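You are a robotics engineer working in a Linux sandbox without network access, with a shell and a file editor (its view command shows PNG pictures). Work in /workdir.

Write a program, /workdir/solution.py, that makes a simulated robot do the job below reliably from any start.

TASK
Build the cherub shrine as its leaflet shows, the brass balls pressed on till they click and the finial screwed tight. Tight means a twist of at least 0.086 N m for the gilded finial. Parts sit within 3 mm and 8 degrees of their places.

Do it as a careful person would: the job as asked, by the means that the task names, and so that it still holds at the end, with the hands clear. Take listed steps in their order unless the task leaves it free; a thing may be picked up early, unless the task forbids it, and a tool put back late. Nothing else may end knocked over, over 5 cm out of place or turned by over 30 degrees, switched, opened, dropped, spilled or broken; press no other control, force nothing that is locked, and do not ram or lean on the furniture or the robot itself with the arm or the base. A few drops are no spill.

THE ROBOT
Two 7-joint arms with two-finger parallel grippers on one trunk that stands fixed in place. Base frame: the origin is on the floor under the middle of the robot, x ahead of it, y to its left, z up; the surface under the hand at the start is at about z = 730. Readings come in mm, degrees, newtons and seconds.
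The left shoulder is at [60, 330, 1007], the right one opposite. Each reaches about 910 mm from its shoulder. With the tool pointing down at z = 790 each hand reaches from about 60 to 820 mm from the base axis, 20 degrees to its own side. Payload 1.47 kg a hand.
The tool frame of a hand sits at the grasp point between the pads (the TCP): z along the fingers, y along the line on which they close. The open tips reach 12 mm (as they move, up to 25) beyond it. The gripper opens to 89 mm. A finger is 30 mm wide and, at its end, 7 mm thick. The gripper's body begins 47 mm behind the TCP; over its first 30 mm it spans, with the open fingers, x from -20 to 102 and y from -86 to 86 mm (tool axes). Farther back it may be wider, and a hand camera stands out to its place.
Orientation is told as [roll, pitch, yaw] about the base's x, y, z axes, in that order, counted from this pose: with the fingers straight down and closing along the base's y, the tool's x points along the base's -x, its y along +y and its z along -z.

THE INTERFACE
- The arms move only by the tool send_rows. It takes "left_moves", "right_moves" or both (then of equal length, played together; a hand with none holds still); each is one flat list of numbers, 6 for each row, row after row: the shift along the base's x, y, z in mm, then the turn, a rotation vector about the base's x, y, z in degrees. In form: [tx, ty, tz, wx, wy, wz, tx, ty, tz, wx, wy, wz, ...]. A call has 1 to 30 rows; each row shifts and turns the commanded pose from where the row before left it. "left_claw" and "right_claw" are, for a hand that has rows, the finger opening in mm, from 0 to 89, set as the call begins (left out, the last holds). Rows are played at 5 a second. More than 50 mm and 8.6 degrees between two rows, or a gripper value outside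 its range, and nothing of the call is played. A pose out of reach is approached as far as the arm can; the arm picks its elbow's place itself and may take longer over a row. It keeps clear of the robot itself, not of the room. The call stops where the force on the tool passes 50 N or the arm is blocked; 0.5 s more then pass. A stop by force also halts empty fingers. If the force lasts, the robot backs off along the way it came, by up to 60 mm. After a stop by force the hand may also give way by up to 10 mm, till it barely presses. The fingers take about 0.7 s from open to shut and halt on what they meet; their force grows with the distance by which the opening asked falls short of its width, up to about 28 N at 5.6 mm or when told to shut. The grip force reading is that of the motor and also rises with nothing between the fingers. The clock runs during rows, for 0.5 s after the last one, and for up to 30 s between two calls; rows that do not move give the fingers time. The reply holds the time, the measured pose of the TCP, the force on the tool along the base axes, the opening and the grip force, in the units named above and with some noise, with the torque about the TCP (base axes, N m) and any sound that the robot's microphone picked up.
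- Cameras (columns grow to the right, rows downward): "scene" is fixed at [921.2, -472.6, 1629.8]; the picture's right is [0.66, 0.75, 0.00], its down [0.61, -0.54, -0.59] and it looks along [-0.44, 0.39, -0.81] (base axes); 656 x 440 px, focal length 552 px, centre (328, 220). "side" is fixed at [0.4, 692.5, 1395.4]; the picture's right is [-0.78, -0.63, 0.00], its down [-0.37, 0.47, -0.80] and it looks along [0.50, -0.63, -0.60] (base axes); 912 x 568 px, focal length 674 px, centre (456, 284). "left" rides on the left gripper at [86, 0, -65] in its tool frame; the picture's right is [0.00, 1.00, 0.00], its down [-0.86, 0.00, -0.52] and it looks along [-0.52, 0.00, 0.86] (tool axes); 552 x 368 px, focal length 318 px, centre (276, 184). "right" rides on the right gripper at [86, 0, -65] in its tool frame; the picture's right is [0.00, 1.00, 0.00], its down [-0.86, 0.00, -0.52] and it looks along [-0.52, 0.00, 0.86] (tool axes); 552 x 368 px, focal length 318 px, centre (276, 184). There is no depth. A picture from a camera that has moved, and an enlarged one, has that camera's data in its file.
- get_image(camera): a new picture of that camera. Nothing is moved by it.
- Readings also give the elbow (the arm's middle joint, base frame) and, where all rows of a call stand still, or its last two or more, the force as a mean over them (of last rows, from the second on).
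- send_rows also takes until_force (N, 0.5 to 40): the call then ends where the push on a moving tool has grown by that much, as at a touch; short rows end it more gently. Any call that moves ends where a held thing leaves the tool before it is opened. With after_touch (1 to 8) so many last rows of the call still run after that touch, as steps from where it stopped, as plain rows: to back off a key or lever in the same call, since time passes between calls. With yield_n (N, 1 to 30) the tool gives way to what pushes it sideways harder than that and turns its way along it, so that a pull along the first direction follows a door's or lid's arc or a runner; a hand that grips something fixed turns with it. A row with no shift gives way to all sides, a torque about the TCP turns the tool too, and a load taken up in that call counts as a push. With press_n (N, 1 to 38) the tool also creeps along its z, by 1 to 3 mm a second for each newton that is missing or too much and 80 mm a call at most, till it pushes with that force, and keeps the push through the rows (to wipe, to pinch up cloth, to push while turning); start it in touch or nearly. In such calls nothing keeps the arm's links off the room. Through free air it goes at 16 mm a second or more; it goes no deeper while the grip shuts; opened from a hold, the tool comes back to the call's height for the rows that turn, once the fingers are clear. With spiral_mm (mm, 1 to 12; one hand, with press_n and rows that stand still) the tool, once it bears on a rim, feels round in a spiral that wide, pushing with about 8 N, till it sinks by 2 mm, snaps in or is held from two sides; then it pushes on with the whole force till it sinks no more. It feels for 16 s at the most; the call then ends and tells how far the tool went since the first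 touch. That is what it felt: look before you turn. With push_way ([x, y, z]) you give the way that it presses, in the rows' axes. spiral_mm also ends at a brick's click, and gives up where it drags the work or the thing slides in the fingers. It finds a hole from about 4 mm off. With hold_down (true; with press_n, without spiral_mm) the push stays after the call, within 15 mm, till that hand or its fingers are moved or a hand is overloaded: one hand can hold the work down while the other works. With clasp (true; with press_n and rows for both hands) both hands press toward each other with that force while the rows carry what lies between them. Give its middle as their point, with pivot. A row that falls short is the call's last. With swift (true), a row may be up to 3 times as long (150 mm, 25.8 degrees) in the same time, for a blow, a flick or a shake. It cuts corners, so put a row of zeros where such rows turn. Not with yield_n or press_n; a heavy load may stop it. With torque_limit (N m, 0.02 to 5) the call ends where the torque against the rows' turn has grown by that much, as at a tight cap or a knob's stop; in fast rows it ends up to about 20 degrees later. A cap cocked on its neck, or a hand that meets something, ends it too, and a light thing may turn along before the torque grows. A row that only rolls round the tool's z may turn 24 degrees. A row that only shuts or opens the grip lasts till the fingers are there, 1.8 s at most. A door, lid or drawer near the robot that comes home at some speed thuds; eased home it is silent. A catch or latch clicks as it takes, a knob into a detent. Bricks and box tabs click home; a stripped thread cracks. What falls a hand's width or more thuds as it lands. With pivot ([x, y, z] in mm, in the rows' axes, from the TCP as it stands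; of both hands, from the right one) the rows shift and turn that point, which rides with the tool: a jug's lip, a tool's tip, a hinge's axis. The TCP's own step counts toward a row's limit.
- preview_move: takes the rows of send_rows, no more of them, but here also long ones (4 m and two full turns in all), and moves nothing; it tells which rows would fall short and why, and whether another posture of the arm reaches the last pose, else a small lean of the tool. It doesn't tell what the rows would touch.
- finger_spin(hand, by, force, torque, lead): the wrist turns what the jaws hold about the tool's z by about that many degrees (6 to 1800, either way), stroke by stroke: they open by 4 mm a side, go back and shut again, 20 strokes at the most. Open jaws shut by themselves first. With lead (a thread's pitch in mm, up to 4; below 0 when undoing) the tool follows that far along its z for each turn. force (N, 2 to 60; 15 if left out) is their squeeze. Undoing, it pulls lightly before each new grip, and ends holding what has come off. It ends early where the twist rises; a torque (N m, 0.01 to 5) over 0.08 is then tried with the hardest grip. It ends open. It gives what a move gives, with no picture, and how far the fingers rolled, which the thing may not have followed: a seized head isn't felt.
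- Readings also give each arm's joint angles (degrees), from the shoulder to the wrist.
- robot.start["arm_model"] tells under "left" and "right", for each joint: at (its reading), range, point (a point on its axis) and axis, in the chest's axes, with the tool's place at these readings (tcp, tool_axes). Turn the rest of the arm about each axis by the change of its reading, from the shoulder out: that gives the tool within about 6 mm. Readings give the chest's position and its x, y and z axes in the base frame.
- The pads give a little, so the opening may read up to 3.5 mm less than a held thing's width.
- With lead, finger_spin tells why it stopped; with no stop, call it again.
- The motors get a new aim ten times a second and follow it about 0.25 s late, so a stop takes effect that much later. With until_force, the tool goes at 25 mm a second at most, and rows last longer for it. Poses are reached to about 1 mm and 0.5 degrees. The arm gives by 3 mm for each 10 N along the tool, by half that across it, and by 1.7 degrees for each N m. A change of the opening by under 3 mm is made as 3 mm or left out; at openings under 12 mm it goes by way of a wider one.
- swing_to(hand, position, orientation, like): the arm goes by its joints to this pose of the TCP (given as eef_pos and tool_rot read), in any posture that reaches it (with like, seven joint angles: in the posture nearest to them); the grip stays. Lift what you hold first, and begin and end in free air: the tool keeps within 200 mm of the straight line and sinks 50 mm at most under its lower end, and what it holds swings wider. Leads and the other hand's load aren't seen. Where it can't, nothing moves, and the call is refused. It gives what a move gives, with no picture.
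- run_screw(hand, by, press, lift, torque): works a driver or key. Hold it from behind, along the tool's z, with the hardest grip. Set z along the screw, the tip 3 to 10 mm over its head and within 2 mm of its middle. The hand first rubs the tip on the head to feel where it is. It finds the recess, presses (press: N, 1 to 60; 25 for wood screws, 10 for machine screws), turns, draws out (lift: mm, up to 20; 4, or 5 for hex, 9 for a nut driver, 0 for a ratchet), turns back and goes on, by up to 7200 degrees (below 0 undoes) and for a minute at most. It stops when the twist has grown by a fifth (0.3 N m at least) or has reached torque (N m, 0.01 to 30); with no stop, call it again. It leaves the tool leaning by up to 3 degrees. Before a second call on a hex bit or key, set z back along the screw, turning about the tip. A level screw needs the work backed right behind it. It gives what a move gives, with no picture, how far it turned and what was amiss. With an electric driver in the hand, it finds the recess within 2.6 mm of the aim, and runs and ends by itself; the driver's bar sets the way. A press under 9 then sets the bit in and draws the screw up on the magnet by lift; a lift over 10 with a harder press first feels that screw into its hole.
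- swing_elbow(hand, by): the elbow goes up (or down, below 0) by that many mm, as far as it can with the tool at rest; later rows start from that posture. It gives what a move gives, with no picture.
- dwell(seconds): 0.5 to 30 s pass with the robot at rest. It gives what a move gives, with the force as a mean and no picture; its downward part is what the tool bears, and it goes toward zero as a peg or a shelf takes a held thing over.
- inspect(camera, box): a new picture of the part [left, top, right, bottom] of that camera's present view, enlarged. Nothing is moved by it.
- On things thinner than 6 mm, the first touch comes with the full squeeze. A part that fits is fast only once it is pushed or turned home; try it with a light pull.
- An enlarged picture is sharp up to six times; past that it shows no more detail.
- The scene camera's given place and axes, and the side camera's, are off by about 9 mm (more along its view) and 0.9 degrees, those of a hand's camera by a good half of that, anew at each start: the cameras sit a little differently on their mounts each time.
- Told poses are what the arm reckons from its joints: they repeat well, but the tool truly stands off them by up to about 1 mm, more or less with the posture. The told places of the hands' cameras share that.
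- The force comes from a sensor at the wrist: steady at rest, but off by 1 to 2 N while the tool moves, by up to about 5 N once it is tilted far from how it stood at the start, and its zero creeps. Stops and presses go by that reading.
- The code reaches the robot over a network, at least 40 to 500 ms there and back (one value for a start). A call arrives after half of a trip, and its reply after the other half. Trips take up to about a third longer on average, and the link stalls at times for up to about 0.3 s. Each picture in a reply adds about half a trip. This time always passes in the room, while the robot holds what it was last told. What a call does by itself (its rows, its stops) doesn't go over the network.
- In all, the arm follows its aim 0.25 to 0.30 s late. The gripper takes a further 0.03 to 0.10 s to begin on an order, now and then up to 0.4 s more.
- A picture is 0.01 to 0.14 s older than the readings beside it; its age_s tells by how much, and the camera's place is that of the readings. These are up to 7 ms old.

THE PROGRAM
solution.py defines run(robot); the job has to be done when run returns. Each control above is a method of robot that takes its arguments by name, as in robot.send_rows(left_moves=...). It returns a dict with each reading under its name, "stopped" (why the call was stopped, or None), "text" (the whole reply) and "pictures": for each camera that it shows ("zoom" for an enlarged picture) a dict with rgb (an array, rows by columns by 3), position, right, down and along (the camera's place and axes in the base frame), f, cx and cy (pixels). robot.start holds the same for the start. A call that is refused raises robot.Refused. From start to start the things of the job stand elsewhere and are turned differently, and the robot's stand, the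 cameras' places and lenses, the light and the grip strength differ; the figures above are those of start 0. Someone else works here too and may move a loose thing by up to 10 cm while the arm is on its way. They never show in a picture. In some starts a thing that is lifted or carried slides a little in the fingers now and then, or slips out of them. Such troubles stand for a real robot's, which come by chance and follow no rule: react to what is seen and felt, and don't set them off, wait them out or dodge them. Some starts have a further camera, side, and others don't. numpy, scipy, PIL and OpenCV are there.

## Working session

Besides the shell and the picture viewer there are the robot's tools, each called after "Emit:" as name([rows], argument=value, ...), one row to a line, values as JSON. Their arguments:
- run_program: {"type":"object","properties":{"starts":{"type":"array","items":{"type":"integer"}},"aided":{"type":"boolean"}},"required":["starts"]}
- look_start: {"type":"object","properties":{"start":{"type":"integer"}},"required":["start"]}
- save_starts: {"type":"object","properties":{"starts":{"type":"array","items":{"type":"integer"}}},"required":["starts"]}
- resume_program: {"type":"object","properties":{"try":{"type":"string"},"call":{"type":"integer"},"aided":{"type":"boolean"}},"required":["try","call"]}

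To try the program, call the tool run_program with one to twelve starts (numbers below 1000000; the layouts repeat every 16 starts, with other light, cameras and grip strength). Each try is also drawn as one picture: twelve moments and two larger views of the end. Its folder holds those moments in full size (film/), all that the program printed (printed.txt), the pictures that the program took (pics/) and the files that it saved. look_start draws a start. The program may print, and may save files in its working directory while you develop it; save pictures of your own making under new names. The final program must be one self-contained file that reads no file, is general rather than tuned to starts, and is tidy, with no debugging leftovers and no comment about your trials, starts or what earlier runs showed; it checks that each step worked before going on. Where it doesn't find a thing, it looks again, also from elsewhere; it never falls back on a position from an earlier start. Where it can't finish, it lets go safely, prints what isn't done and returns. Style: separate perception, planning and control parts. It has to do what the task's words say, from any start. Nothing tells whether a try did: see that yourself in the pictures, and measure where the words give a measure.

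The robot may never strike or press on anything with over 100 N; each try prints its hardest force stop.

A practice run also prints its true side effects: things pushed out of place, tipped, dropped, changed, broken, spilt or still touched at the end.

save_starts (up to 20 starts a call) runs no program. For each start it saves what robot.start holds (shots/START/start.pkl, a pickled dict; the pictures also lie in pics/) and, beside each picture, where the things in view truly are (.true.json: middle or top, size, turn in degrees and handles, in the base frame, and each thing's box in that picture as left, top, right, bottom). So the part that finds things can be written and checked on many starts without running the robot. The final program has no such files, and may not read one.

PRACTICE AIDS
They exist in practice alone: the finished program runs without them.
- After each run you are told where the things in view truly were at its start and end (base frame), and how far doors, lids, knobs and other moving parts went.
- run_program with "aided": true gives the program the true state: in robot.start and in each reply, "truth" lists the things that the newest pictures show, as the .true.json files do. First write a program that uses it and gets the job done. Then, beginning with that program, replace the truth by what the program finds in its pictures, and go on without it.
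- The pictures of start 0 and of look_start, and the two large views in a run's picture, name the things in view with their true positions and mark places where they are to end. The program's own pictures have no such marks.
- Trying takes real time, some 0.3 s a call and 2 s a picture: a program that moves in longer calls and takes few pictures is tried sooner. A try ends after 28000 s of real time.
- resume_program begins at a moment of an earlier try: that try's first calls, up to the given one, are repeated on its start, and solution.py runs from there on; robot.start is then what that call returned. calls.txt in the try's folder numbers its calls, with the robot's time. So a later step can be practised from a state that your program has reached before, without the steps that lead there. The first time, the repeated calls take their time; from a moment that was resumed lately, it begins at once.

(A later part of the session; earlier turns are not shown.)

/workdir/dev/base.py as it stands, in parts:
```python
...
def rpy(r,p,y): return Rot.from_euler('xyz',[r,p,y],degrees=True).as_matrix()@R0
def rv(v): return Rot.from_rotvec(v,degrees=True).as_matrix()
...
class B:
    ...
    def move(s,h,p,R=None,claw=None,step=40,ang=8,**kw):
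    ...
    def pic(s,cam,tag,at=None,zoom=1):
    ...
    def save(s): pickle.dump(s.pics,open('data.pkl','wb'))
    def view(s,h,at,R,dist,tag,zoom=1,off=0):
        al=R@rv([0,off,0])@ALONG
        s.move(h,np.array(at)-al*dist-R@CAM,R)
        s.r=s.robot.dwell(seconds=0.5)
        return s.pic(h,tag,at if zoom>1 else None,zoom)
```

Emit:
run_program(starts=[0], aided=true)

```text
start 0: the program ran to its end; ended at 191 s after 129 calls; force stops 0; side effects: none; picture: runs/003_start0/film.png
truly, at the start (base frame, mm): black plinth middle [530.0, -47.0, 777.0], turned -27.0 degrees; turned leg middle [350.0, -2.0, 757.0], turned -106.0 degrees; turned leg middle [401.0, 126.0, 757.0], turned 95.0 degrees; turned leg middle [485.0, 315.0, 757.0], turned 76.0 degrees; turned leg middle [287.0, 326.0, 740.0], turned 85.0 degrees; black deck middle [458.0, 214.0, 757.0], turned 164.0 degrees; gilded timer case middle [636.0, 278.0, 816.0], turned -100.0 degrees; cherub panel middle [608.0, -349.0, 807.0], turned -91.0 degrees; resin wing middle [603.0, -221.0, 775.0], turned -91.0 degrees; candle cup middle [565.0, -245.0, 753.0], turned 52.0 degrees; little candle middle [345.0, -230.0, 766.0], turned 93.0 degrees; resin wing middle [533.0, -220.0, 775.0], turned -91.0 degrees; candle cup middle [378.0, -85.0, 753.0], turned -155.0 degrees; little candle middle [519.0, -403.0, 766.0], turned 27.0 degrees; halo cog middle [618.0, 161.0, 748.0], turned 108.0 degrees; oval medallion middle [531.0, -338.0, 764.0], turned -91.0 degrees
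truly, at the end (base frame, mm): black plinth middle [530.0, -47.0, 777.0], turned -27.0 degrees; turned leg middle [350.0, -2.0, 757.0], turned -106.0 degrees; turned leg middle [401.0, 126.0, 757.0], turned 95.0 degrees; turned leg middle [485.0, 315.0, 757.0], turned 76.0 degrees; turned leg middle [287.0, 326.0, 740.0], turned 85.0 degrees; black deck middle [458.0, 214.0, 757.0], turned 164.0 degrees; gilded timer case middle [636.0, 278.0, 816.0], turned -100.0 degrees; cherub panel middle [608.0, -349.0, 807.0], turned -91.0 degrees; resin wing middle [603.0, -221.0, 775.0], turned -91.0 degrees; candle cup middle [565.0, -245.0, 753.0], turned 52.0 degrees; little candle middle [345.0, -230.0, 766.0], turned 93.0 degrees; resin wing middle [533.0, -220.0, 775.0], turned -91.0 degrees; candle cup middle [378.0, -85.0, 753.0], turned -155.0 degrees; little candle middle [519.0, -403.0, 766.0], turned 27.0 degrees; halo cog middle [618.0, 161.0, 748.0], turned 108.0 degrees; oval medallion middle [531.0, -338.0, 764.0], turned -91.0 degrees
.0, 0), ('turned leg', [350.0, -2.0, 757.0], [21.0, 21.0, 30.0], -106.0, 0), ('turned leg', [401.0, 126.0, 757.0], [21.0, 21.0, 30.0], 95.0, 0)] 16
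move left [419.3 -85.6 852.2] err [ 1.3 -0.6 -0.8] [ 0.17  0.2  -0.2 ] None sim 3.2 real 2.1
cup [('black plinth', [530.0, -47.0, 777.0], [190.0, 140.0, 70.0], -27.0, 0), ('turned leg', [350.0, -2.0, 757.0], [21.0, 21.0, 30.0], -106.0, 0), ('turned leg', [401.0, 126.0, 757.0], [21.0, 21.0, 30.0], 95.0, 0)] 16
move left [360.3 -85.  858.7] err [-0.5  0.  -0.6] [-0.3  0.2 -0.1] None sim 2.5 real 1.6
cup [('black plinth', [530.0, -47.0, 777.0], [190.0, 140.0, 70.0], -27.0, 0), ('turned leg', [350.0, -2.0, 757.0], [21.0, 21.0, 30.0], -106.0, 0), ('turned leg', [401.0, 126.0, 757.0], [21.0, 21.0, 30.0], 95.0, 0)] 16
move left [ 292.4 -134.6  885.3] err [ 0.3 -0.   0.6] [ 0.23 -0.21  0.13] None sim 2.7 real 1.6
cup [('black plinth', [530.0, -47.0, 777.0], [190.0, 140.0, 70.0], -27.0, 0), ('turned leg', [350.0, -2.0, 757.0], [21.0, 21.0, 30.0], -106.0, 0), ('turned leg', [401.0, 126.0, 757.0], [21.0, 21.0, 30.0], 95.0, 0)] 16
move left [498.2 213.8 955. ] err [ 0.3 -0.2  0. ] [0.17 0.   0.1 ] None sim 4.6 real 3.5
move left [388.9 213.5 947.1] err [-0.3 -0.5  0.1] [ 0.3 -0.1  0.2] None sim 2.4 real 1.8
move left [348.1 254.1 923.4] err [-0.8  0.4  0.8] [-0.15  0.16 -0.05] None sim 3.2 real 2.2
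move left [400.4 113.6 922.2] err [ 0.5  0.2 -0.4] [ 0.09 -0.05 -0.  ] None sim 3.9 real 2.8
move left [481.2 149.4 947.1] err [-0.3  0.1  0.1] [0.08 0.35 0.2 ] None sim 2.9 real 2.0
move left [551.4  -8.1 988.3] err [-18.5  38.9 -11.7] [ 6.   -3.96 21.35] None sim 4.2 real 3.8
move left [445.1 -46.8 987.6] err [-0.6  0.2 -0.1] [0.2 0.  0.1] None sim 2.7 real 2.1
move left [ 4.004e+02 -2.000e-01  9.584e+02] err [-0.2 -0.3 -0. ] [-0.19 -0.25 -0.33] None sim 2.4 real 1.9
move left [ 461.3 -166.3  958. ] err [ 0.2 -0.  -0.4] [-0.26  0.15 -0.2 ] None sim 4.0 real 3.3
move left [ 559.3 -126.6  988. ] err [ 0.5 -0.4  0.3] [0.09 0.03 0.2 ] None sim 3.3 real 2.3
move left [ 618.7   88.3 1029.7] err [ -57.1 -189.7  -36.3] [13.87 -9.96 49.98] None sim 3.9 real 3.4
move left [ 540.4  277.9 1051.2] err [-1.  -0.1  0.4] [-0.2 -0.1 -0.1] None sim 3.2 real 2.6
move left [ 492.8  329.8 1018.3] err [-0.2 -0.2 -0. ] [ 0.27 -0.1   0.08] None sim 2.4 real 1.5
move left [ 560.2  145.9 1018.7] err [ 0.3 -0.3  0.4] [ 0.2  -0.45 -0.28] None sim 3.7 real 2.7
move left [ 668.5  189.7 1049.8] err [ 0.1  0.6 -1. ] [-0.42  0.27  0.3 ] None sim 3.3 real 2.6
```

```bash
cd /workdir; ls runs/003_start0; grep -v "black plinth" runs/003_start0/printed.txt | sed -n '1,9p;28,50p' | cut -c1-200
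cat > dev/sheet.py <<'E'
import pickle,sys,re,numpy as np,cv2
def sheet(ims,tags,out,cols=3,scale=1):
    h=max(i.shape[0] for i in ims); w=max(i.shape[1] for i in ims)
    rows=(len(ims)+cols-1)//cols
    M=np.zeros((rows*h,cols*w,3),np.uint8)
    for k,(im,t) in enumerate(zip(ims,tags)):
        im=np.ascontiguousarray(im).copy()
        if im.ndim==2: im=cv2.cvtColor(im,cv2.COLOR_GRAY2RGB)
        cv2.putText(im,str(t),(3,14),0,0.5,(0,0,0),3); cv2.putText(im,str(t),(3,14),0,0.5,(255,255,0),1)
        M[(k//cols)*h:(k//cols)*h+im.shape[0],(k%cols)*w:(k%cols)*w+im.shape[1]]=im
    if scale!=1: M=cv2.resize(M,None,fx=scale,fy=scale,interpolation=cv2.INTER_AREA if scale<1 else cv2.INTER_CUBIC)
    cv2.imwrite(out,M[...,::-1])
def gam(im,g): return (255*(im/255.)**g).astype(np.uint8)
if __name__=='__main__':
    P=pickle.load(open(sys.argv[1]+'/data.pkl','rb'))
    P=[p for p in P if re.match(sys.argv[2],p['tag'])]
    a=sys.argv[3:]+[None]*3
    sheet([gam(p['rgb'][::-1,::-1],float(a[2] or 1)) for p in P],[p['tag'] for p in P],'/tmp/s.png',int(a[0] or 3),float(a[1] or 1))
E
python3 dev/sheet.py runs/003_start0 'leg|finial|lleg|cog|cup' 3 0.8
```

```text
calls.txt
data.pkl
film
film.png
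pics
printed.txt
solution.py
move right [ 379.3 -500.4 1099.6] err [-0.7 -0.4 -0.4] [ 0.1 -0.1  0. ] None sim 2.4 real 2.0
move left [ 549.8    0.  1019.7] err [-0.1  0.  -0.8] [0.1 0.1 0.1] None sim 2.0 real 1.6
move left [4.908e+02 3.000e-01 9.484e+02] err [0.  0.3 0.1] [ 0.09 -0.1  -0.07] None sim 2.3 real 1.7
move left [509.5  84.9 983.4] err [-0.  -2.   0.3] [-0.05 -0.09 -0.2 ] None sim 4.8 real 3.0
move left [ 590.7   28.1 1051.2] err [-3.2  4.  -3.1] [-0.4  -0.81 -0.28] None sim 3.3 real 2.2
move left [ 589.1   17.6 1046.8] err [  9.5 118.6  35.2] [-13.85   8.27 -35.16] None sim 2.1 real 1.3
move left [ 552.3 -107.6  997.4] err [ 0.9  1.  -0. ] [ 0.21 -0.35  0.18] None sim 3.1 real 2.0
move left [ 580.6  -97.7 1022.9] err [-65.9 -21.3 -50.1] [ 11.98  -6.38 -23.11] None sim 3.1 real 2.0
move left [502.   29.  928.4] err [ 0.6 -0.2 -0.4] [ 0.07 -0.39 -0.  ] None sim 3.4 real 1.8
right_elbow: [12.0, -577.8, 1164.9]
chest position: [0.0, -0.2, 1006.7]
chest axes: [[1.0, 0.0, 0.0], [0.0, 1.0, 0.0], [0.0, 0.0, 1.0]]
['stopped', 'text', 'taken', 'truth', 'pictures']
move left [450.1  60.  950.4] err [0.1 0.  0.4] [0.1 0.  0. ] None sim 2.4 real 1.3
89 88.7 0.1 41.7
70 70.1 0.1 43.7
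50 49.9 0.1 45.7
30 30.1 0.2 47.7
15 14.9 0.1 49.9
0 0.0 22.4 51.9
move left [441.  126.3 856.4] err [-0.   0.3 -0.6] [-0.26  0.1  -0.05] None sim 1.9 real 1.4
move left [383.8 126.2 863.5] err [0.  0.2 0.2] [0.2 0.2 0.1] None sim 2.6 real 1.6
move left [314.5  76.4 887.8] err [-0.6 -0.  -0.9] [ 0.12 -0.39 -0.13] None sim 2.6 real 1.4
move left [385.8  50.1 852.8] err [0.8 0.1 0.8] [ 0.  -0.   0.2] None sim 3.2 real 2.0
move left [327.   50.2 857.9] err [-0.8  0.2 -0.4] [-0.   0.1  0.1] None sim 2.5 real 1.4
move left [ 2.59e+02 -2.00e-01  8.84e+02] err [-0.1 -0.6  0.3] [-0.19 -0.23  0.2 ] None sim 2.6 real 1.5
move left [328.4 326.2 839.9] err [ 1.4  0.2 -0.1] [ 0.17 -0.2  -0.  ] None sim 4.2 real 2.6
move left [269.7 325.8 845.1] err [-0.1 -0.2 -1.2] [0.  0.  0.1] None sim 3.9 real 2.5
move left [269.7 325.9 845.2] err [ 68.6  49.5 -26.5] [ -5.16  19.56 -29.58] None sim 1.8 real 1.0
move left [616.5 178.8 937.3] err [-41.4  17.8 -10.7] [-0.36 -3.1  -0.2 ] None sim 3.8 real 2.5
move left [549.5 162.  939.6] err [ 0.3  1.  -0.4] [0.1 0.  0.2] None sim 2.7 real 1.6
move left [464.9  73.5 943. ] err [0.2 1.  0.4] [-0.17 -0.45  0.06] None sim 2.8 real 1.6
```

View /tmp/s.png

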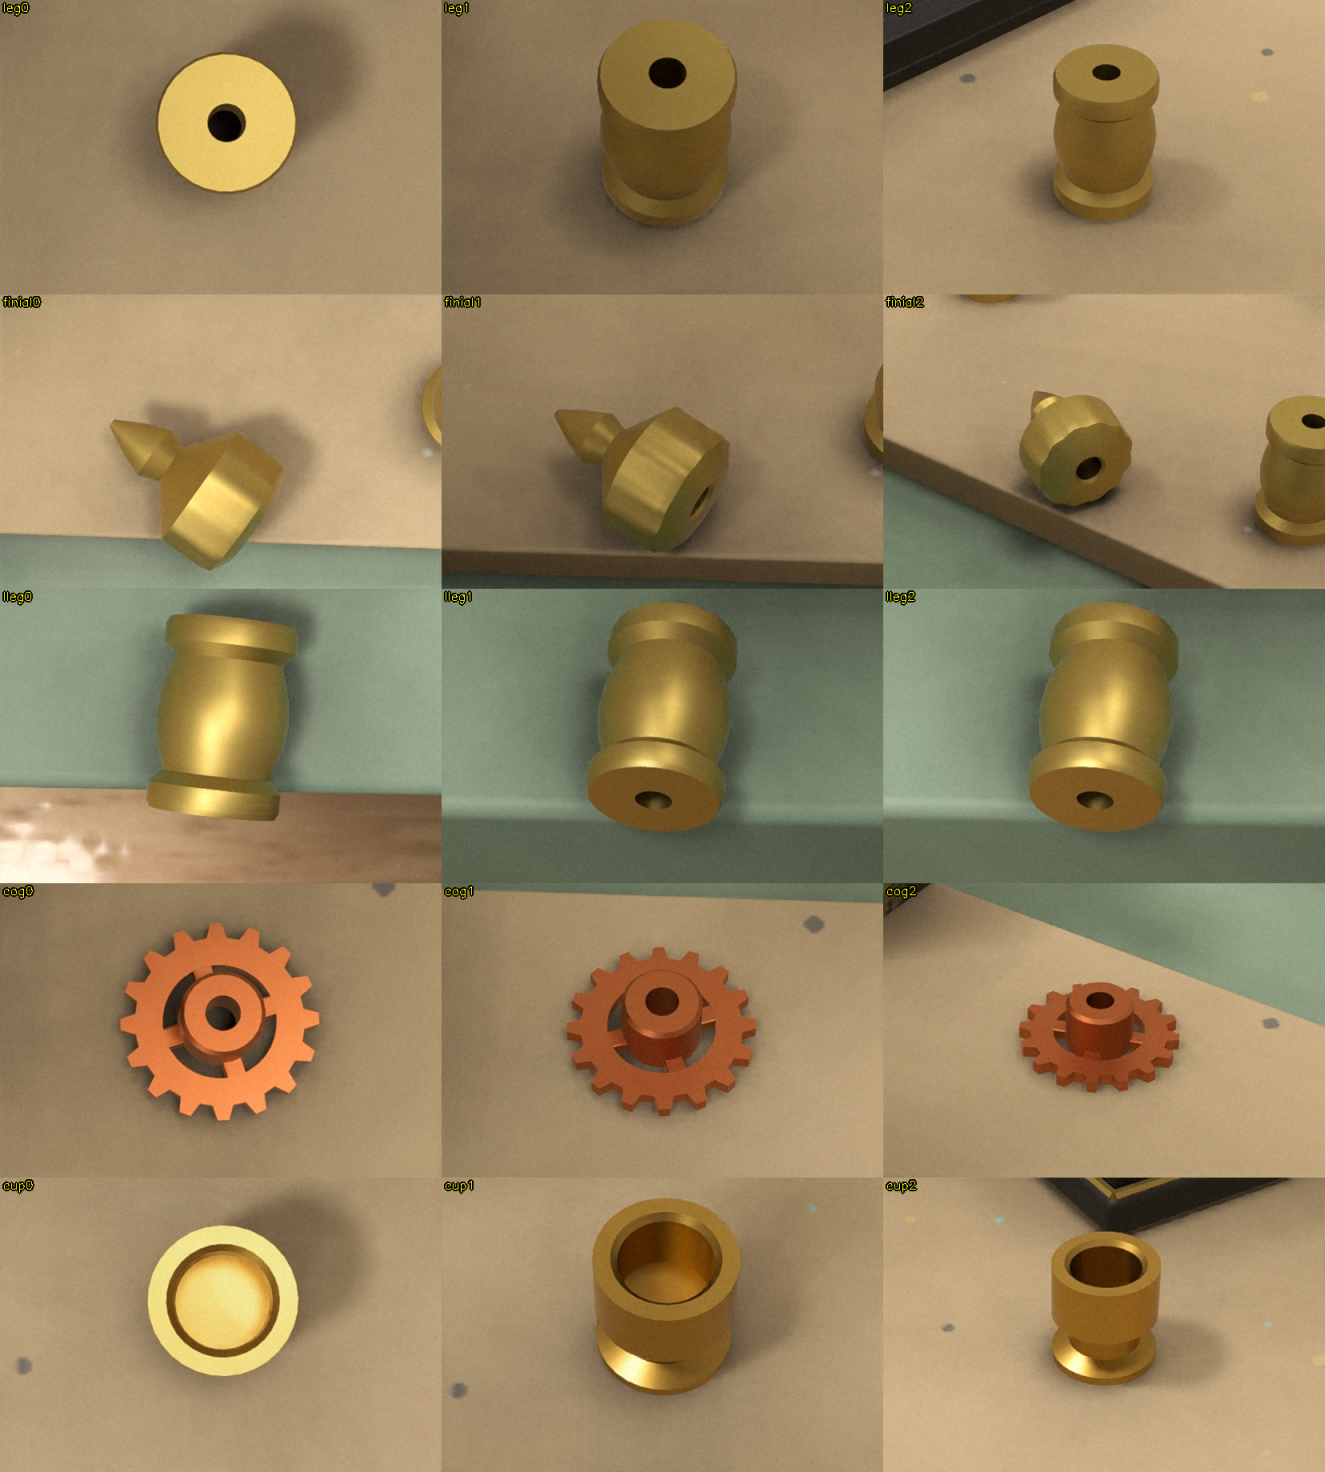

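```bash
cd /workdir; python3 dev/sheet.py runs/003_start0 'deck[013]|plinth[124]|case[1234]|fing(89|15)' 3 1 0.6
```

```text
(no output)
```

View /tmp/s.png

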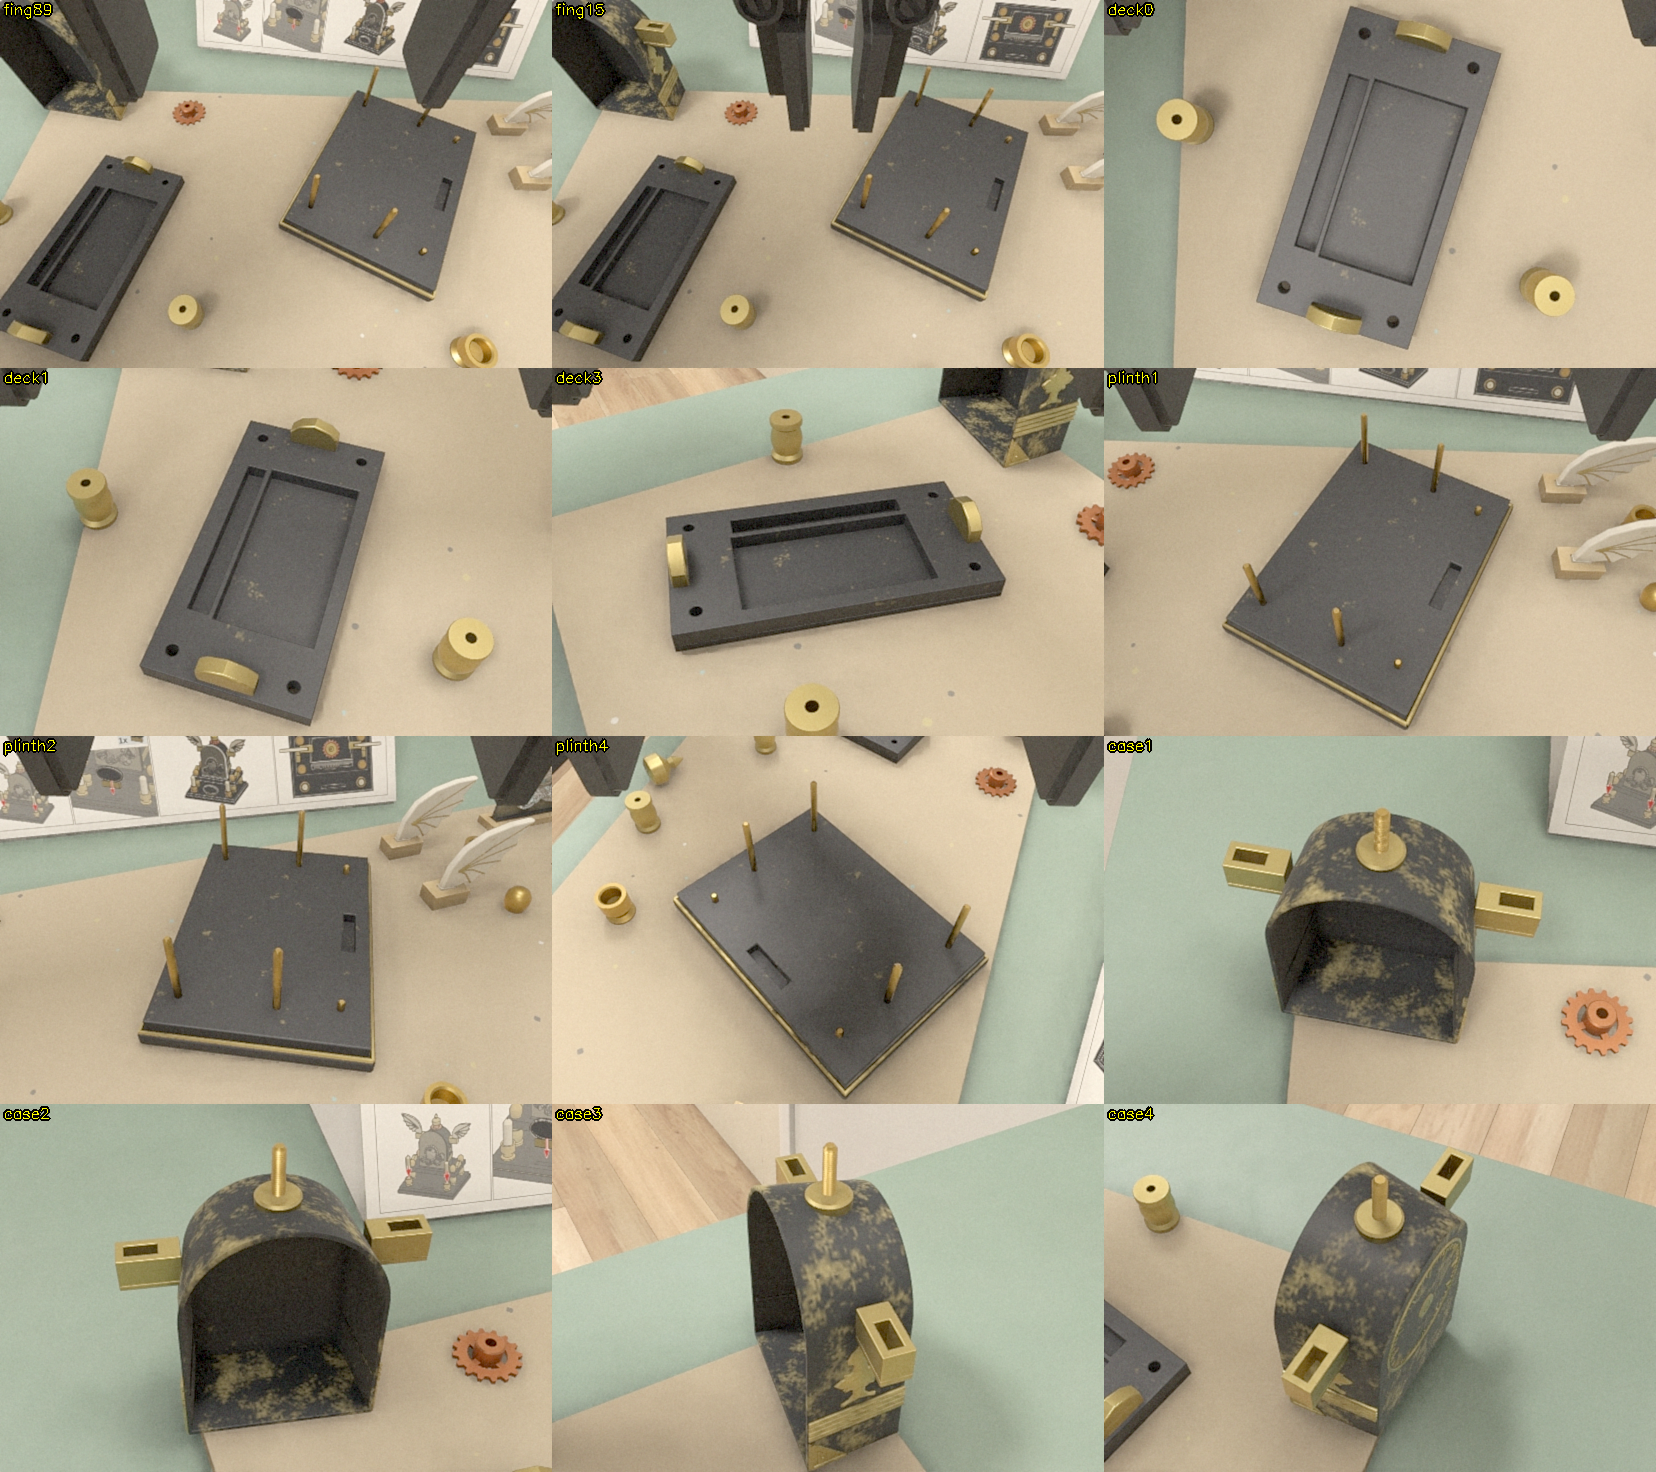

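```bash
cd /workdir; cat > dev/ba0.py <<'E'
import pickle,sys,re,numpy as np,cv2,time
from scipy.spatial.transform import Rotation as Rot
from scipy.optimize import least_squares
sys.path.insert(0,'dev'); from base import rpy,rv
np.set_printoptions(precision=3,suppress=True,linewidth=160)
P=pickle.load(open(sys.argv[1]+'/data.pkl','rb'))
P=[p for p in P if re.match(sys.argv[2],p['tag'])]
h=P[0]['cam']
for p in P[:3]:
    R=rpy(*p['read'][h+'_tool_rot']); t=np.array(p['read'][h+'_eef_pos'])
    print(R.T@(p['position']-t),R.T@p['along'],R.T@p['right'])
sift=cv2.SIFT_create(1500,enable_precise_upscale=True)
F=[sift.detectAndCompute(cv2.cvtColor(p['rgb'],cv2.COLOR_RGB2GRAY),None) for p in P]
C=np.array([p['position'] for p in P]); A=np.array([Rot.from_matrix(np.c_[p['right'],p['down'],p['along']]).as_matrix() for p in P])
N=[(np.array([k.pt for k in f[0]])+0.5-[p['cx'],p['cy']])/p['f'] for f,p in zip(F,P)]
bf=cv2.BFMatcher()
I,J,Ua,Ub=[],[],[],[]
for i in range(len(P)):
    for j in range(i):
        for m in bf.knnMatch(F[i][1],F[j][1],k=2):
            if len(m)==2 and m[0].distance<0.7*m[1].distance:
                I.append(i);J.append(j);Ua.append(N[i][m[0].queryIdx]);Ub.append(N[j][m[0].trainIdx])
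I,J,Ua,Ub=map(np.array,(I,J,Ua,Ub))
am=pickle.load(open('shots/0/start.pkl','rb'))['arm_model'][h]
def chain(q):
    R=np.eye(3); t=np.zeros(3); out=[]
    for a,pt,qq,q0 in zip(am['axis'],am['point'],q,am['at']):
        a=np.array(a);pt=np.array(pt)
        out.append((R@a,R@pt+t+[0,0,1007]))
        r=rv(a/np.linalg.norm(a)*(qq-q0)); t=R@(pt-r@pt)+t; R=R@r
    return out,R@am['tcp']+t+[0,0,1007]
CH=[chain(p['read'][h+'_joint angles']) for p in P]
print('fk err',np.array([c[1]-p['read'][h+'_eef_pos'] for c,p in zip(CH,P)]).round(1)[:6])
AX=np.array([[a for a,_ in c[0]] for c in CH]); PT=np.array([[a for _,a in c[0]] for c in CH])
def cams(x):
    dq=np.radians(x[10:17])
    w=(AX*dq[None,:,None]).sum(1); dt=(np.cross(AX,C[:,None]-PT)*dq[None,:,None]).sum(1)
    return C+dt+A@x[3:6], Rot.from_rotvec(w).as_matrix()@A@rv(x[:3])
def res(x,full=False):
    c,a=cams(x)
    def ray(U,I):
        u=(U-x[8:10]/318)*(1+x[6]/100); u=u*(1+x[7]/100*(u**2).sum(1))[:,None]
        d=np.einsum('nij,nj->ni',a[I],np.c_[u,np.ones(len(u))]); return d/np.linalg.norm(d,axis=1)[:,None]
    d1,d2=ray(Ua,I),ray(Ub,J); b=c[J]-c[I]
    e=(np.cross(d1,d2)*b).sum(1)/np.sqrt((np.cross(b,d1)**2).sum(1)+(np.cross(b,d2)**2).sum(1))
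    return e*318
ok=(np.abs(res(np.zeros(17)))<10)&(np.linalg.norm(C[I]-C[J],axis=1)>30)
I,J,Ua,Ub=I[ok],J[ok],Ua[ok],Ub[ok]; print(len(I))
sig=np.array([1,1,1,10,10,10,3,5,10,10]+[0.05]*7)
for name,free in [('ext',range(6)),('+f',range(7)),('+f,k',range(8)),('+f,k,c',range(10)),('ext+joint',list(range(6))+list(range(10,17))),('f,k,joint',list(range(8))+list(range(10,17))),('all',range(17))]:
    free=list(free)
    def f(y):
        x=np.zeros(17); x[free]=y; e=res(x)/0.15
        return np.r_[np.sign(e)*np.sqrt(np.log1p(e*e))*0.5,y/sig[free]]
    y=least_squares(lambda y:res(np.r_[y,np.zeros(11)]),np.zeros(6),loss='soft_l1',f_scale=.3).x
    r=least_squares(f,np.r_[y,np.zeros(len(free)-6)])
    x=np.zeros(17); x[free]=r.x
    print(name,'cost %.1f med %.3f'%(r.cost,np.median(np.abs(res(x)))),x)
E
python3 dev/ba0.py runs/003_start0 'cal|plinth|case|fing89|deck'
```

```text
[ 87.101  -0.348 -64.6  ] [-0.516 -0.002  0.857] [-0.     1.     0.002]
[ 87.268  -0.769 -64.734] [-0.516 -0.001  0.856] [0.001 1.    0.001]
[ 86.896  -0.75  -64.463] [-0.517 -0.001  0.856] [0.001 1.    0.002]
fk err [[ 0.2  0.3 -0. ]
 [-0.3  0.2 -0.1]
 [-0.2  0.3 -0.2]
 [ 0.5  0.4 -0. ]
 [-0.2 -0.1  0.3]
 [ 0.1  0.2 -0.1]]
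6885
ext cost 1225.4 med 0.166 [-0.105 -0.403 -1.093  1.731 -3.769  0.007  0.     0.     0.     0.     0.     0.     0.     0.     0.     0.     0.   ]
+f cost 1224.1 med 0.166 [-0.128 -0.41  -1.089  1.772 -3.907 -0.673 -0.213  0.     0.     0.     0.     0.     0.     0.     0.     0.     0.   ]
+f,k cost 1223.4 med 0.165 [-0.127 -0.41  -1.086  1.781 -3.911 -1.01  -0.259 -0.143  0.     0.     0.     0.     0.     0.     0.     0.     0.   ]
+f,k,c cost 1220.5 med 0.165 [-0.136 -0.367 -1.091  2.094 -3.883 -1.032 -0.254 -0.208  0.526  0.079  0.     0.     0.     0.     0.     0.     0.   ]
ext+joint cost 1186.5 med 0.152 [-0.12  -0.361 -1.109  1.558 -3.706 -0.021  0.     0.     0.     0.    -0.003  0.002 -0.016 -0.001 -0.026 -0.016 -0.005]
f,k,joint cost 1185.0 med 0.151 [-0.137 -0.371 -1.102  1.626 -3.827 -0.966 -0.237 -0.135  0.     0.    -0.003  0.001 -0.013  0.    -0.026 -0.016 -0.005]
all cost 1184.5 med 0.151 [-0.099 -0.367 -1.101  1.714 -3.849 -0.775 -0.161 -0.145  0.11  -0.248 -0.003  0.001 -0.013 -0.    -0.026 -0.017 -0.004]
```

```bash
cd /workdir; cat > dev/e2.py <<'E'
def short(r): return {k:v for k,v in r.items() if not k.startswith(('left_','right_','chest','truth','pictures','text'))}
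def run(robot):
    b=B(robot)
    def swing(h,p,o,**k):
        t=time.time(); t0=b.r['time_s']
        try: b.r=robot.swing_to(hand=h,position=p,orientation=o,**k)
        except robot.Refused as e: print('refused',e); return
        print('swing',p,o,b.r[h+'_eef_pos'],b.r[h+'_tool_rot'],b.r[h+'_joint angles'],b.r[h+'_elbow'],short(b.r),'sim %.1f real %.1f'%(b.r['time_s']-t0,time.time()-t))
    try:
        for box in ([0,0,276,245],[0,0,552,200],[100,0,200,300],[100.5,50.2,130,70]):
            t=time.time(); p=robot.inspect(camera='left',box=box)['pictures']['zoom']; print(box,p['rgb'].shape,p['f'],p['cx'],p['cy'],time.time()-t)
        for rows in ([0,0,-200,0,0,0],[500,0,-200,0,0,0],[0,0,0,0,0,-120],[0,0,0,0,0,250,0,0,-100,0,0,0],[0,-330,0,0,0,0]):
            t=time.time(); r=robot.preview_move(left_moves=rows); print(rows,r['text'],short(r),time.time()-t)
        swing('left',[330,400,1100],[0,0,90])
        swing('left',[330,400,1100],[0,0,-90])
        swing('left',[330,400,1100],[0,0,90],like=[-15,-20,0,100,0,60,-90])
        for name,at,z,d,vs in [('ball',[345,-275,752],5,220,[(0,0),(-35,0)]),('candle',[345,-230,766],3.5,220,[(0,0),(-35,-30)]),
            ('med',[531,-338,764],4,260,[(25,0),(-10,0),(-35,0),(-10,-70)]),('wing',[533,-220,775],3.3,280,[(20,0),(-10,0),(-35,0),(0,-60)]),
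            ('panel',[608,-349,807],2.4,340,[(10,0),(-35,0),(-10,-70)]),('rack',[530,-300,760],1.3,340,[(15,0),(-15,0),(0,-50),(-10,25)])]:
            for i,(p,y) in enumerate(vs):
                b.view('right',at,rpy(0,p,y),d,name+str(i),z)
        b.move('right',[520,-120,1010],rpy(0,-25,0))
        b.pic('right','leafall')
        for i,box in enumerate([[190,130,282,192],[270,130,362,192],[190,190,282,252],[190,250,282,312]]):
            p=dict(robot.inspect(camera='right',box=box)['pictures']['zoom']); p['tag']='leaf%d'%i; b.pics.append(p)
        # the left hand seen by the right camera
        swing('right',[430,-230,1130],[0,-59,90])
        for i,(yaw,g) in enumerate([(0,89),(90,89),(90,50),(90,20),(90,0),(180,0)]):
            b.move('left',[430,150,1020],rpy(0,0,yaw),claw=g)
            b.pic('right','hand%d'%i,[430,150,1100],2.3)
            b.pic('right','tip%d'%i,[430,150,1030],5.5)
            if i in(0,1): b.pic('right','arm%d'%i)
        for i in range(5):
            b.r=robot.dwell(seconds=0.5); print(b.r['time_s'],b.r['left_eef_pos'],b.r['left_tool_rot'],b.r['left_force'],b.r['left_wrist_torque'],b.r['left_joint angles'])
        print(b.r['text'])
    finally: b.save()
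E
cat dev/base.py dev/e2.py > solution.py
```

```text
(no output)
```

Emit:
run_program(starts=[0], aided=true)

```text
start 0: the program ran to its end; ended at 138 s after 101 calls; force stops 0; side effects: none; picture: runs/004_start0/film.png
truly, at the start (base frame, mm): black plinth middle [530.0, -47.0, 777.0], turned -27.0 degrees; turned leg middle [350.0, -2.0, 757.0], turned -106.0 degrees; turned leg middle [401.0, 126.0, 757.0], turned 95.0 degrees; turned leg middle [485.0, 315.0, 757.0], turned 76.0 degrees; turned leg middle [287.0, 326.0, 740.0], turned 85.0 degrees; black deck middle [458.0, 214.0, 757.0], turned 164.0 degrees; gilded timer case middle [636.0, 278.0, 816.0], turned -100.0 degrees; cherub panel middle [608.0, -349.0, 807.0], turned -91.0 degrees; resin wing middle [603.0, -221.0, 775.0], turned -91.0 degrees; candle cup middle [565.0, -245.0, 753.0], turned 52.0 degrees; little candle middle [345.0, -230.0, 766.0], turned 93.0 degrees; resin wing middle [533.0, -220.0, 775.0], turned -91.0 degrees; candle cup middle [378.0, -85.0, 753.0], turned -155.0 degrees; little candle middle [519.0, -403.0, 766.0], turned 27.0 degrees; halo cog middle [618.0, 161.0, 748.0], turned 108.0 degrees; oval medallion middle [531.0, -338.0, 764.0], turned -91.0 degrees
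truly, at the end (base frame, mm): black plinth middle [530.0, -47.0, 777.0], turned -27.0 degrees; turned leg middle [350.0, -2.0, 757.0], turned -106.0 degrees; turned leg middle [401.0, 126.0, 757.0], turned 95.0 degrees; turned leg middle [485.0, 315.0, 757.0], turned 76.0 degrees; turned leg middle [287.0, 326.0, 740.0], turned 85.0 degrees; black deck middle [458.0, 214.0, 757.0], turned 164.0 degrees; gilded timer case middle [636.0, 278.0, 816.0], turned -100.0 degrees; cherub panel middle [608.0, -349.0, 807.0], turned -91.0 degrees; resin wing middle [603.0, -221.0, 775.0], turned -91.0 degrees; candle cup middle [565.0, -245.0, 753.0], turned 52.0 degrees; little candle middle [345.0, -230.0, 766.0], turned 93.0 degrees; resin wing middle [533.0, -220.0, 775.0], turned -91.0 degrees; candle cup middle [378.0, -85.0, 753.0], turned -155.0 degrees; little candle middle [519.0, -403.0, 766.0], turned 27.0 degrees; halo cog middle [618.0, 161.0, 748.0], turned 108.0 degrees; oval medallion middle [531.0, -338.0, 764.0], turned -91.0 degrees
0.8 -0.2] [ 0.1  -0.2   0.13] None sim 2.4 real 1.9
move right [ 472.  -231.5  986.3] err [-0.5 -0.   0.1] [-0.13  0.15 -0.  ] None sim 3.0 real 2.2
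move right [ 415.2 -354.   967.9] err [ 0.6 -0.2  0.6] [ 0.04 -0.31 -0.22] None sim 3.6 real 2.9
move right [ 520.3 -119.6 1010.1] err [0.3 0.4 0.1] [-0.09  0.5   0.16] None sim 3.0 real 2.2
swing [430, -230, 1130] [0, -59, 90] [430.3, -229.7, 1129.8] [0.3, -58.9, 89.5] [-23.0, -17.1, 4.4, 123.0, 56.1, 97.3, 66.7] [28.0, -312.0, 1301.8] {'stopped': None, 'time_s': 107.5} sim 7.6 real 4.0
move left [ 429.8  149.5 1019.7] err [-0.2 -0.5 -0.3] [ 0.   0.2 -0.2] None sim 3.4 real 3.0
move left [ 429.8  150.8 1020.2] err [-0.2  0.8  0.2] [ 0.1 -0.1  0.1] None sim 5.2 real 3.2
move left [ 429.9  149.3 1019.1] err [-0.1 -0.7 -0.9] [ 0.2 -0.  -0.1] None sim 3.1 real 1.2
move left [ 429.9  150.8 1020.3] err [-0.1  0.8  0.3] [ 0.1 -0.1 -0.1] None sim 2.9 real 1.6
move left [ 429.9  149.5 1020.2] err [-0.1 -0.5  0.2] [-0.6 -0.1 -0.1] None sim 3.0 real 1.6
move left [ 430.1  149.8 1019.9] err [ 0.1 -0.2 -0.1] [-0.2  0.3  0.4] None sim 4.7 real 3.4
132.5 [430.1, 149.5, 1020.3] [0.2, -0.3, -179.7] [0.4, -0.1, 0.2] [0.02, 0.05, -0.01] [-2.7, -14.2, 25.8, 121.4, 6.7, 71.7, 20.5]
133.9 [430.1, 149.5, 1020.3] [0.2, -0.3, -179.7] [0.3, -0.1, 0.2] [0.03, 0.04, 0.0] [-2.7, -14.2, 25.8, 121.4, 6.7, 71.7, 20.5]
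135.3 [430.1, 149.5, 1020.3] [0.2, -0.3, -179.7] [0.3, -0.1, 0.2] [0.02, 0.04, -0.01] [-2.7, -14.2, 25.8, 121.4, 6.7, 71.7, 20.5]
136.7 [430.1, 149.5, 1020.3] [0.2, -0.3, -179.7] [0.3, -0.3, 0.3] [0.05, 0.04, 0.0] [-2.7, -14.2, 25.8, 121.4, 6.7, 71.7, 20.5]
138.2 [430.1, 149.5, 1020.3] [0.2, -0.3, -179.7] [0.3, -0.3, 0.2] [0.05, 0.04, 0.0] [-2.7, -14.2, 25.8, 121.4, 6.7, 71.7, 20.5]
time_s: 138.2
left_eef_pos: [430.1, 149.5, 1020.3]
left_tool_rot: [0.2, -0.3, -179.7]
left_force: [0.3, -0.3, 0.2]
left_mean force: [0.28, -0.21, 0.25]
left_wrist_torque: [0.05, 0.04, 0.0]
left_finger_gap: 0.0
left_grip_force: 22.9
left_joint angles: [-2.7, -14.2, 25.8, 121.4, 6.7, 71.7, 20.5]
left_elbow: [35.1, 306.0, 1303.0]
right_eef_pos: [430.3, -229.8, 1129.8]
right_tool_rot: [0.1, -58.9, 89.8]
right_force: [-0.1, -0.2, 0.1]
right_mean force: [-0.15, -0.1, 0.09]
right_wrist_torque: [0.0, -0.08, -0.05]
right_finger_gap: 88.7
right_grip_force: 0.1
right_joint angles: [-22.9, -17.1, 4.4, 122.9, 56.0, 97.3, 66.6]
right_elbow: [28.0, -312.0, 1301.8]
chest position: [0.0, -0.2, 1006.7]
chest axes: [[1.0, 0.0, 0.0], [0.0, 1.0, 0.0], [0.0, 0.0, 1.0]]
```

```bash
cd /workdir; d=$(ls -d runs/* | tail -1); echo $d; grep -v "^move" $d/printed.txt | head -24| cut -c1-500; python3 dev/sheet.py $d 'ball|candle|med|wing|panel' 3 0.9 0.7
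```

```text
runs/004_start0
[0, 0, 276, 245] (368, 552, 3) 477.9 414.6 276.4 0.6602046489715576
[0, 0, 552, 200] (368, 552, 3) 318.2 276.0 184.0 0.9350097179412842
[100, 0, 200, 300] (368, 552, 3) 390.3 338.6 225.7 0.8680577278137207
[100.5, 50.2, 130, 70] (368, 552, 3) 5090.8 2848.0 2166.4 0.8336553573608398
[0, 0, -200, 0, 0, 0] every row is in reach {'stopped': None, 'every row is in reach': ''} 0.6119539737701416
[500, 0, -200, 0, 0, 0] left hand would fall short: row 1 (row 1: the arm is stretched; short by 196.0 mm and 0.0 degrees; no clear posture reaches the last pose from here) {'stopped': None, 'left hand would fall short': 'row 1 (row 1: the arm is stretched; short by 196.0 mm and 0.0 degrees; no clear posture reaches the last pose from here)'} 0.7045090198516846
[0, 0, 0, 0, 0, -120] left hand would fall short: row 1 (row 1: joint 7 at its end (1 is at the shoulder); short by 0.0 mm and 37.0 degrees; another posture of the arm reaches the last pose) {'stopped': None, 'left hand would fall short': 'row 1 (row 1: joint 7 at its end (1 is at the shoulder); short by 0.0 mm and 37.0 degrees; another posture of the arm reaches the last pose)'} 0.6182751655578613
[0, 0, 0, 0, 0, 250, 0, 0, -100, 0, 0, 0] every row is in reach {'stopped': None, 'every row is in reach': ''} 0.37503576278686523
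[0, -330, 0, 0, 0, 0] left hand would fall short: row 1 (row 1: the arm would meet the other arm; short by 32.0 mm and 0.0 degrees; no clear posture reaches the last pose from here; it does with the tool turned by [-15.0, 0.0, 0.0] degrees about the base axes) {'stopped': None, 'left hand would fall short': 'row 1 (row 1: the arm would meet the other arm; short by 32.0 mm and 0.0 degrees; no clear posture reaches the last pose from here; it does with the tool turned by [-15.0, 0.0, 0.0] degrees 
swing [330, 400, 1100] [0, 0, 90] [329.6, 400.1, 1100.5] [-0.1, 0.2, 90.3] [-10.7, -38.3, -2.6, 128.2, -1.4, 90.0, -102.4] [-77.9, 306.1, 1269.9] {'stopped': None, 'time_s': 6.5} sim 6.5 real 2.0
swing [330, 400, 1100] [0, 0, -90] [330.3, 400.3, 1099.9] [0.0, -0.1, -90.1] [-94.7, -63.9, 38.1, 124.3, 36.1, 109.6, 27.9] [113.0, 89.2, 1172.9] {'stopped': None, 'time_s': 10.3} sim 3.8 real 2.9
swing [330, 400, 1100] [0, 0, 90] [330.6, 400.1, 1099.8] [0.2, -0.1, 90.0] [-12.6, -37.9, -1.2, 128.1, -0.9, 90.0, -103.5] [-75.0, 301.0, 1269.8] {'stopped': None, 'time_s': 14.0} sim 3.7 real 2.6
swing [430, -230, 1130] [0, -59, 90] [430.3, -229.7, 1129.8] [0.3, -58.9, 89.5] [-23.0, -17.1, 4.4, 123.0, 56.1, 97.3, 66.7] [28.0, -312.0, 1301.8] {'stopped': None, 'time_s': 107.5} sim 7.6 real 4.0
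132.5 [430.1, 149.5, 1020.3] [0.2, -0.3, -179.7] [0.4, -0.1, 0.2] [0.02, 0.05, -0.01] [-2.7, -14.2, 25.8, 121.4, 6.7, 71.7, 20.5]
133.9 [430.1, 149.5, 1020.3] [0.2, -0.3, -179.7] [0.3, -0.1, 0.2] [0.03, 0.04, 0.0] [-2.7, -14.2, 25.8, 121.4, 6.7, 71.7, 20.5]
135.3 [430.1, 149.5, 1020.3] [0.2, -0.3, -179.7] [0.3, -0.1, 0.2] [0.02, 0.04, -0.01] [-2.7, -14.2, 25.8, 121.4, 6.7, 71.7, 20.5]
136.7 [430.1, 149.5, 1020.3] [0.2, -0.3, -179.7] [0.3, -0.3, 0.3] [0.05, 0.04, 0.0] [-2.7, -14.2, 25.8, 121.4, 6.7, 71.7, 20.5]
138.2 [430.1, 149.5, 1020.3] [0.2, -0.3, -179.7] [0.3, -0.3, 0.2] [0.05, 0.04, 0.0] [-2.7, -14.2, 25.8, 121.4, 6.7, 71.7, 20.5]
time_s: 138.2
left_eef_pos: [430.1, 149.5, 1020.3]
left_tool_rot: [0.2, -0.3, -179.7]
left_force: [0.3, -0.3, 0.2]
left_mean force: [0.28, -0.21, 0.25]
left_wrist_torque: [0.05, 0.04, 0.0]
```

View /tmp/s.png

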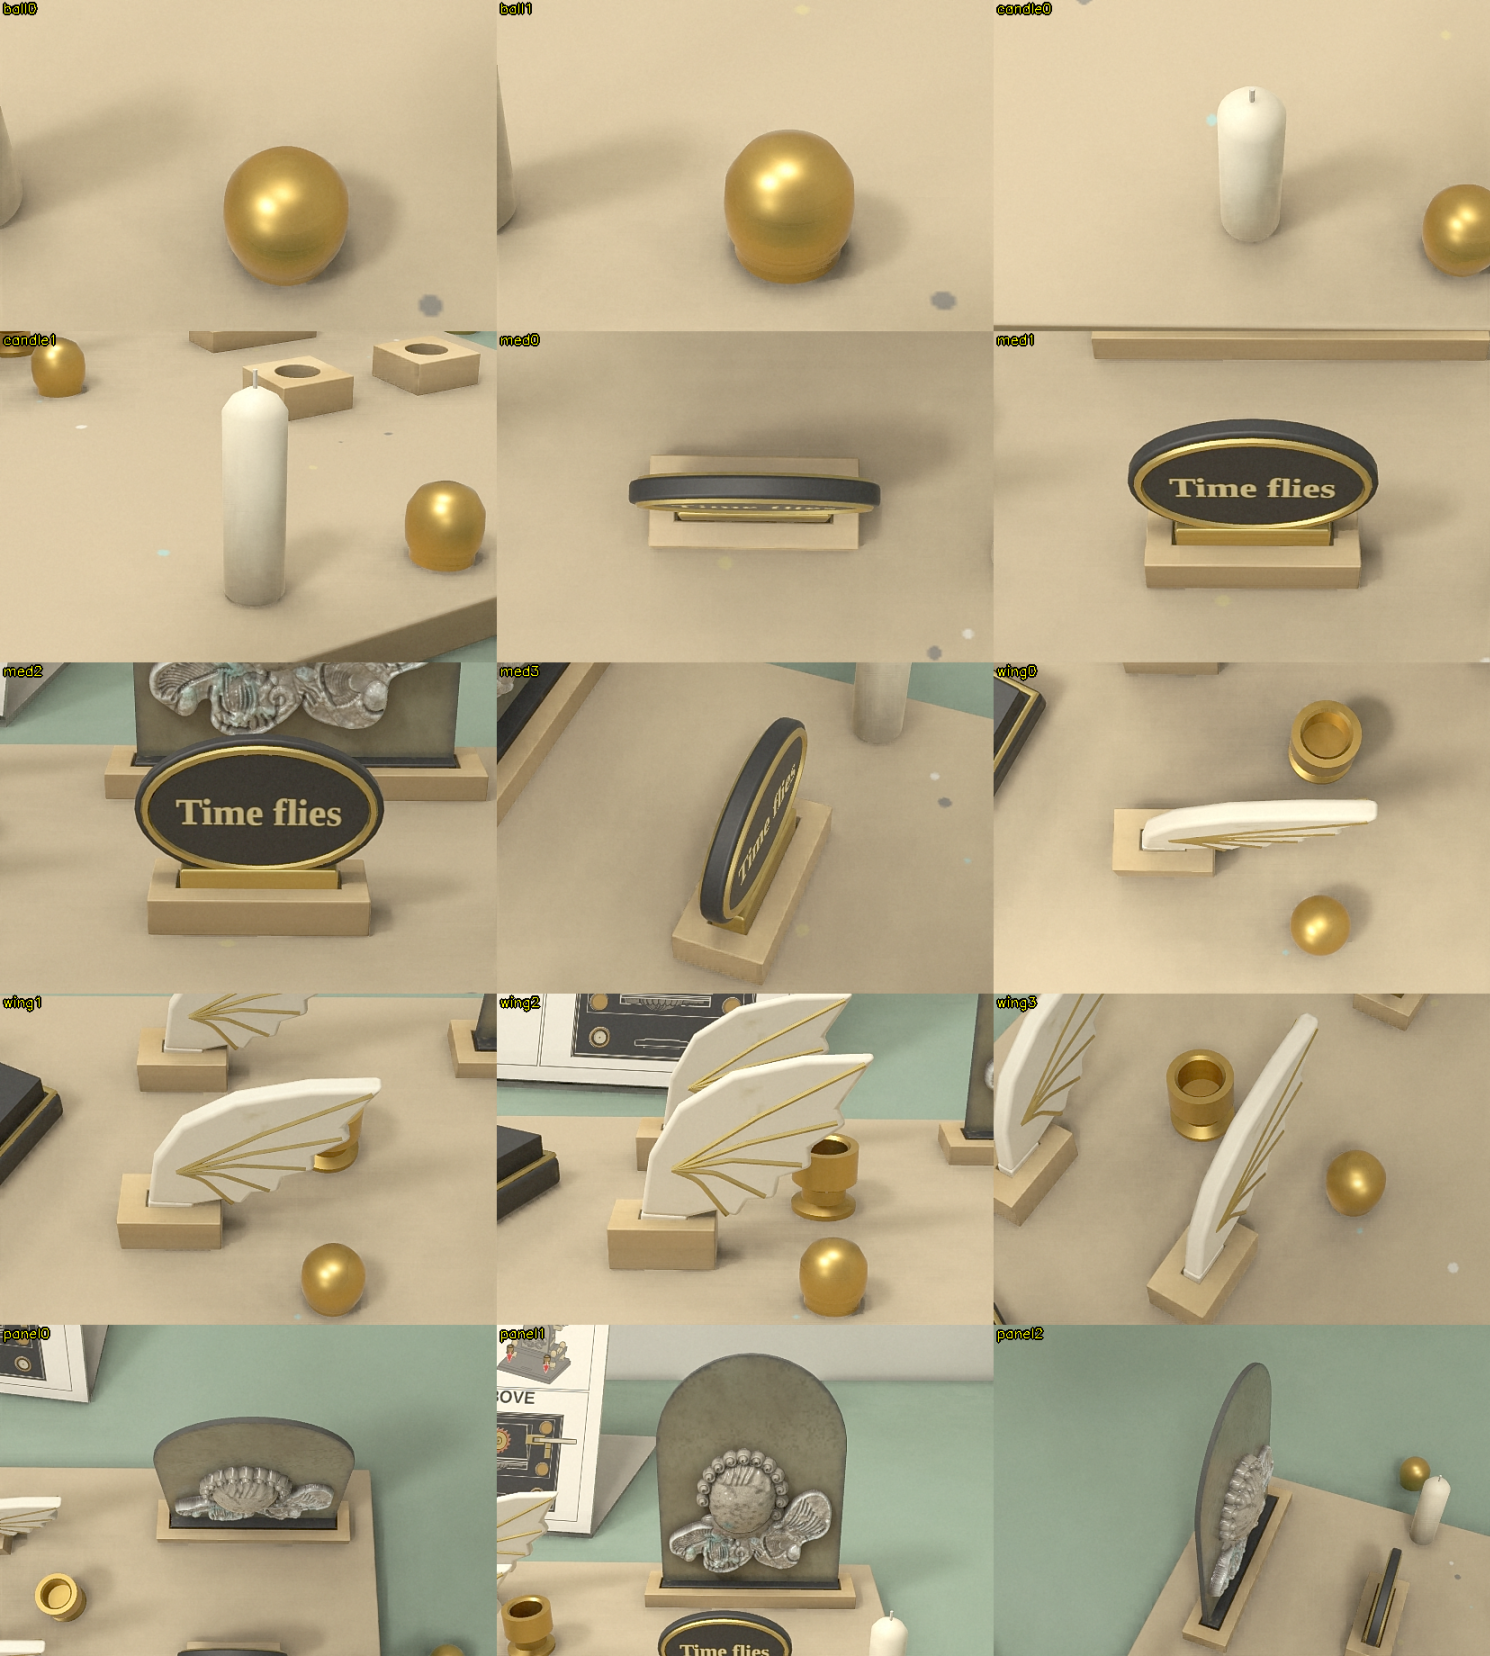

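```bash
cd /workdir; python3 dev/sheet.py runs/004_start0 'hand[0135]|tip[0134]|arm0|leaf[012]' 3 1 0.6
```

```text
(no output)
```

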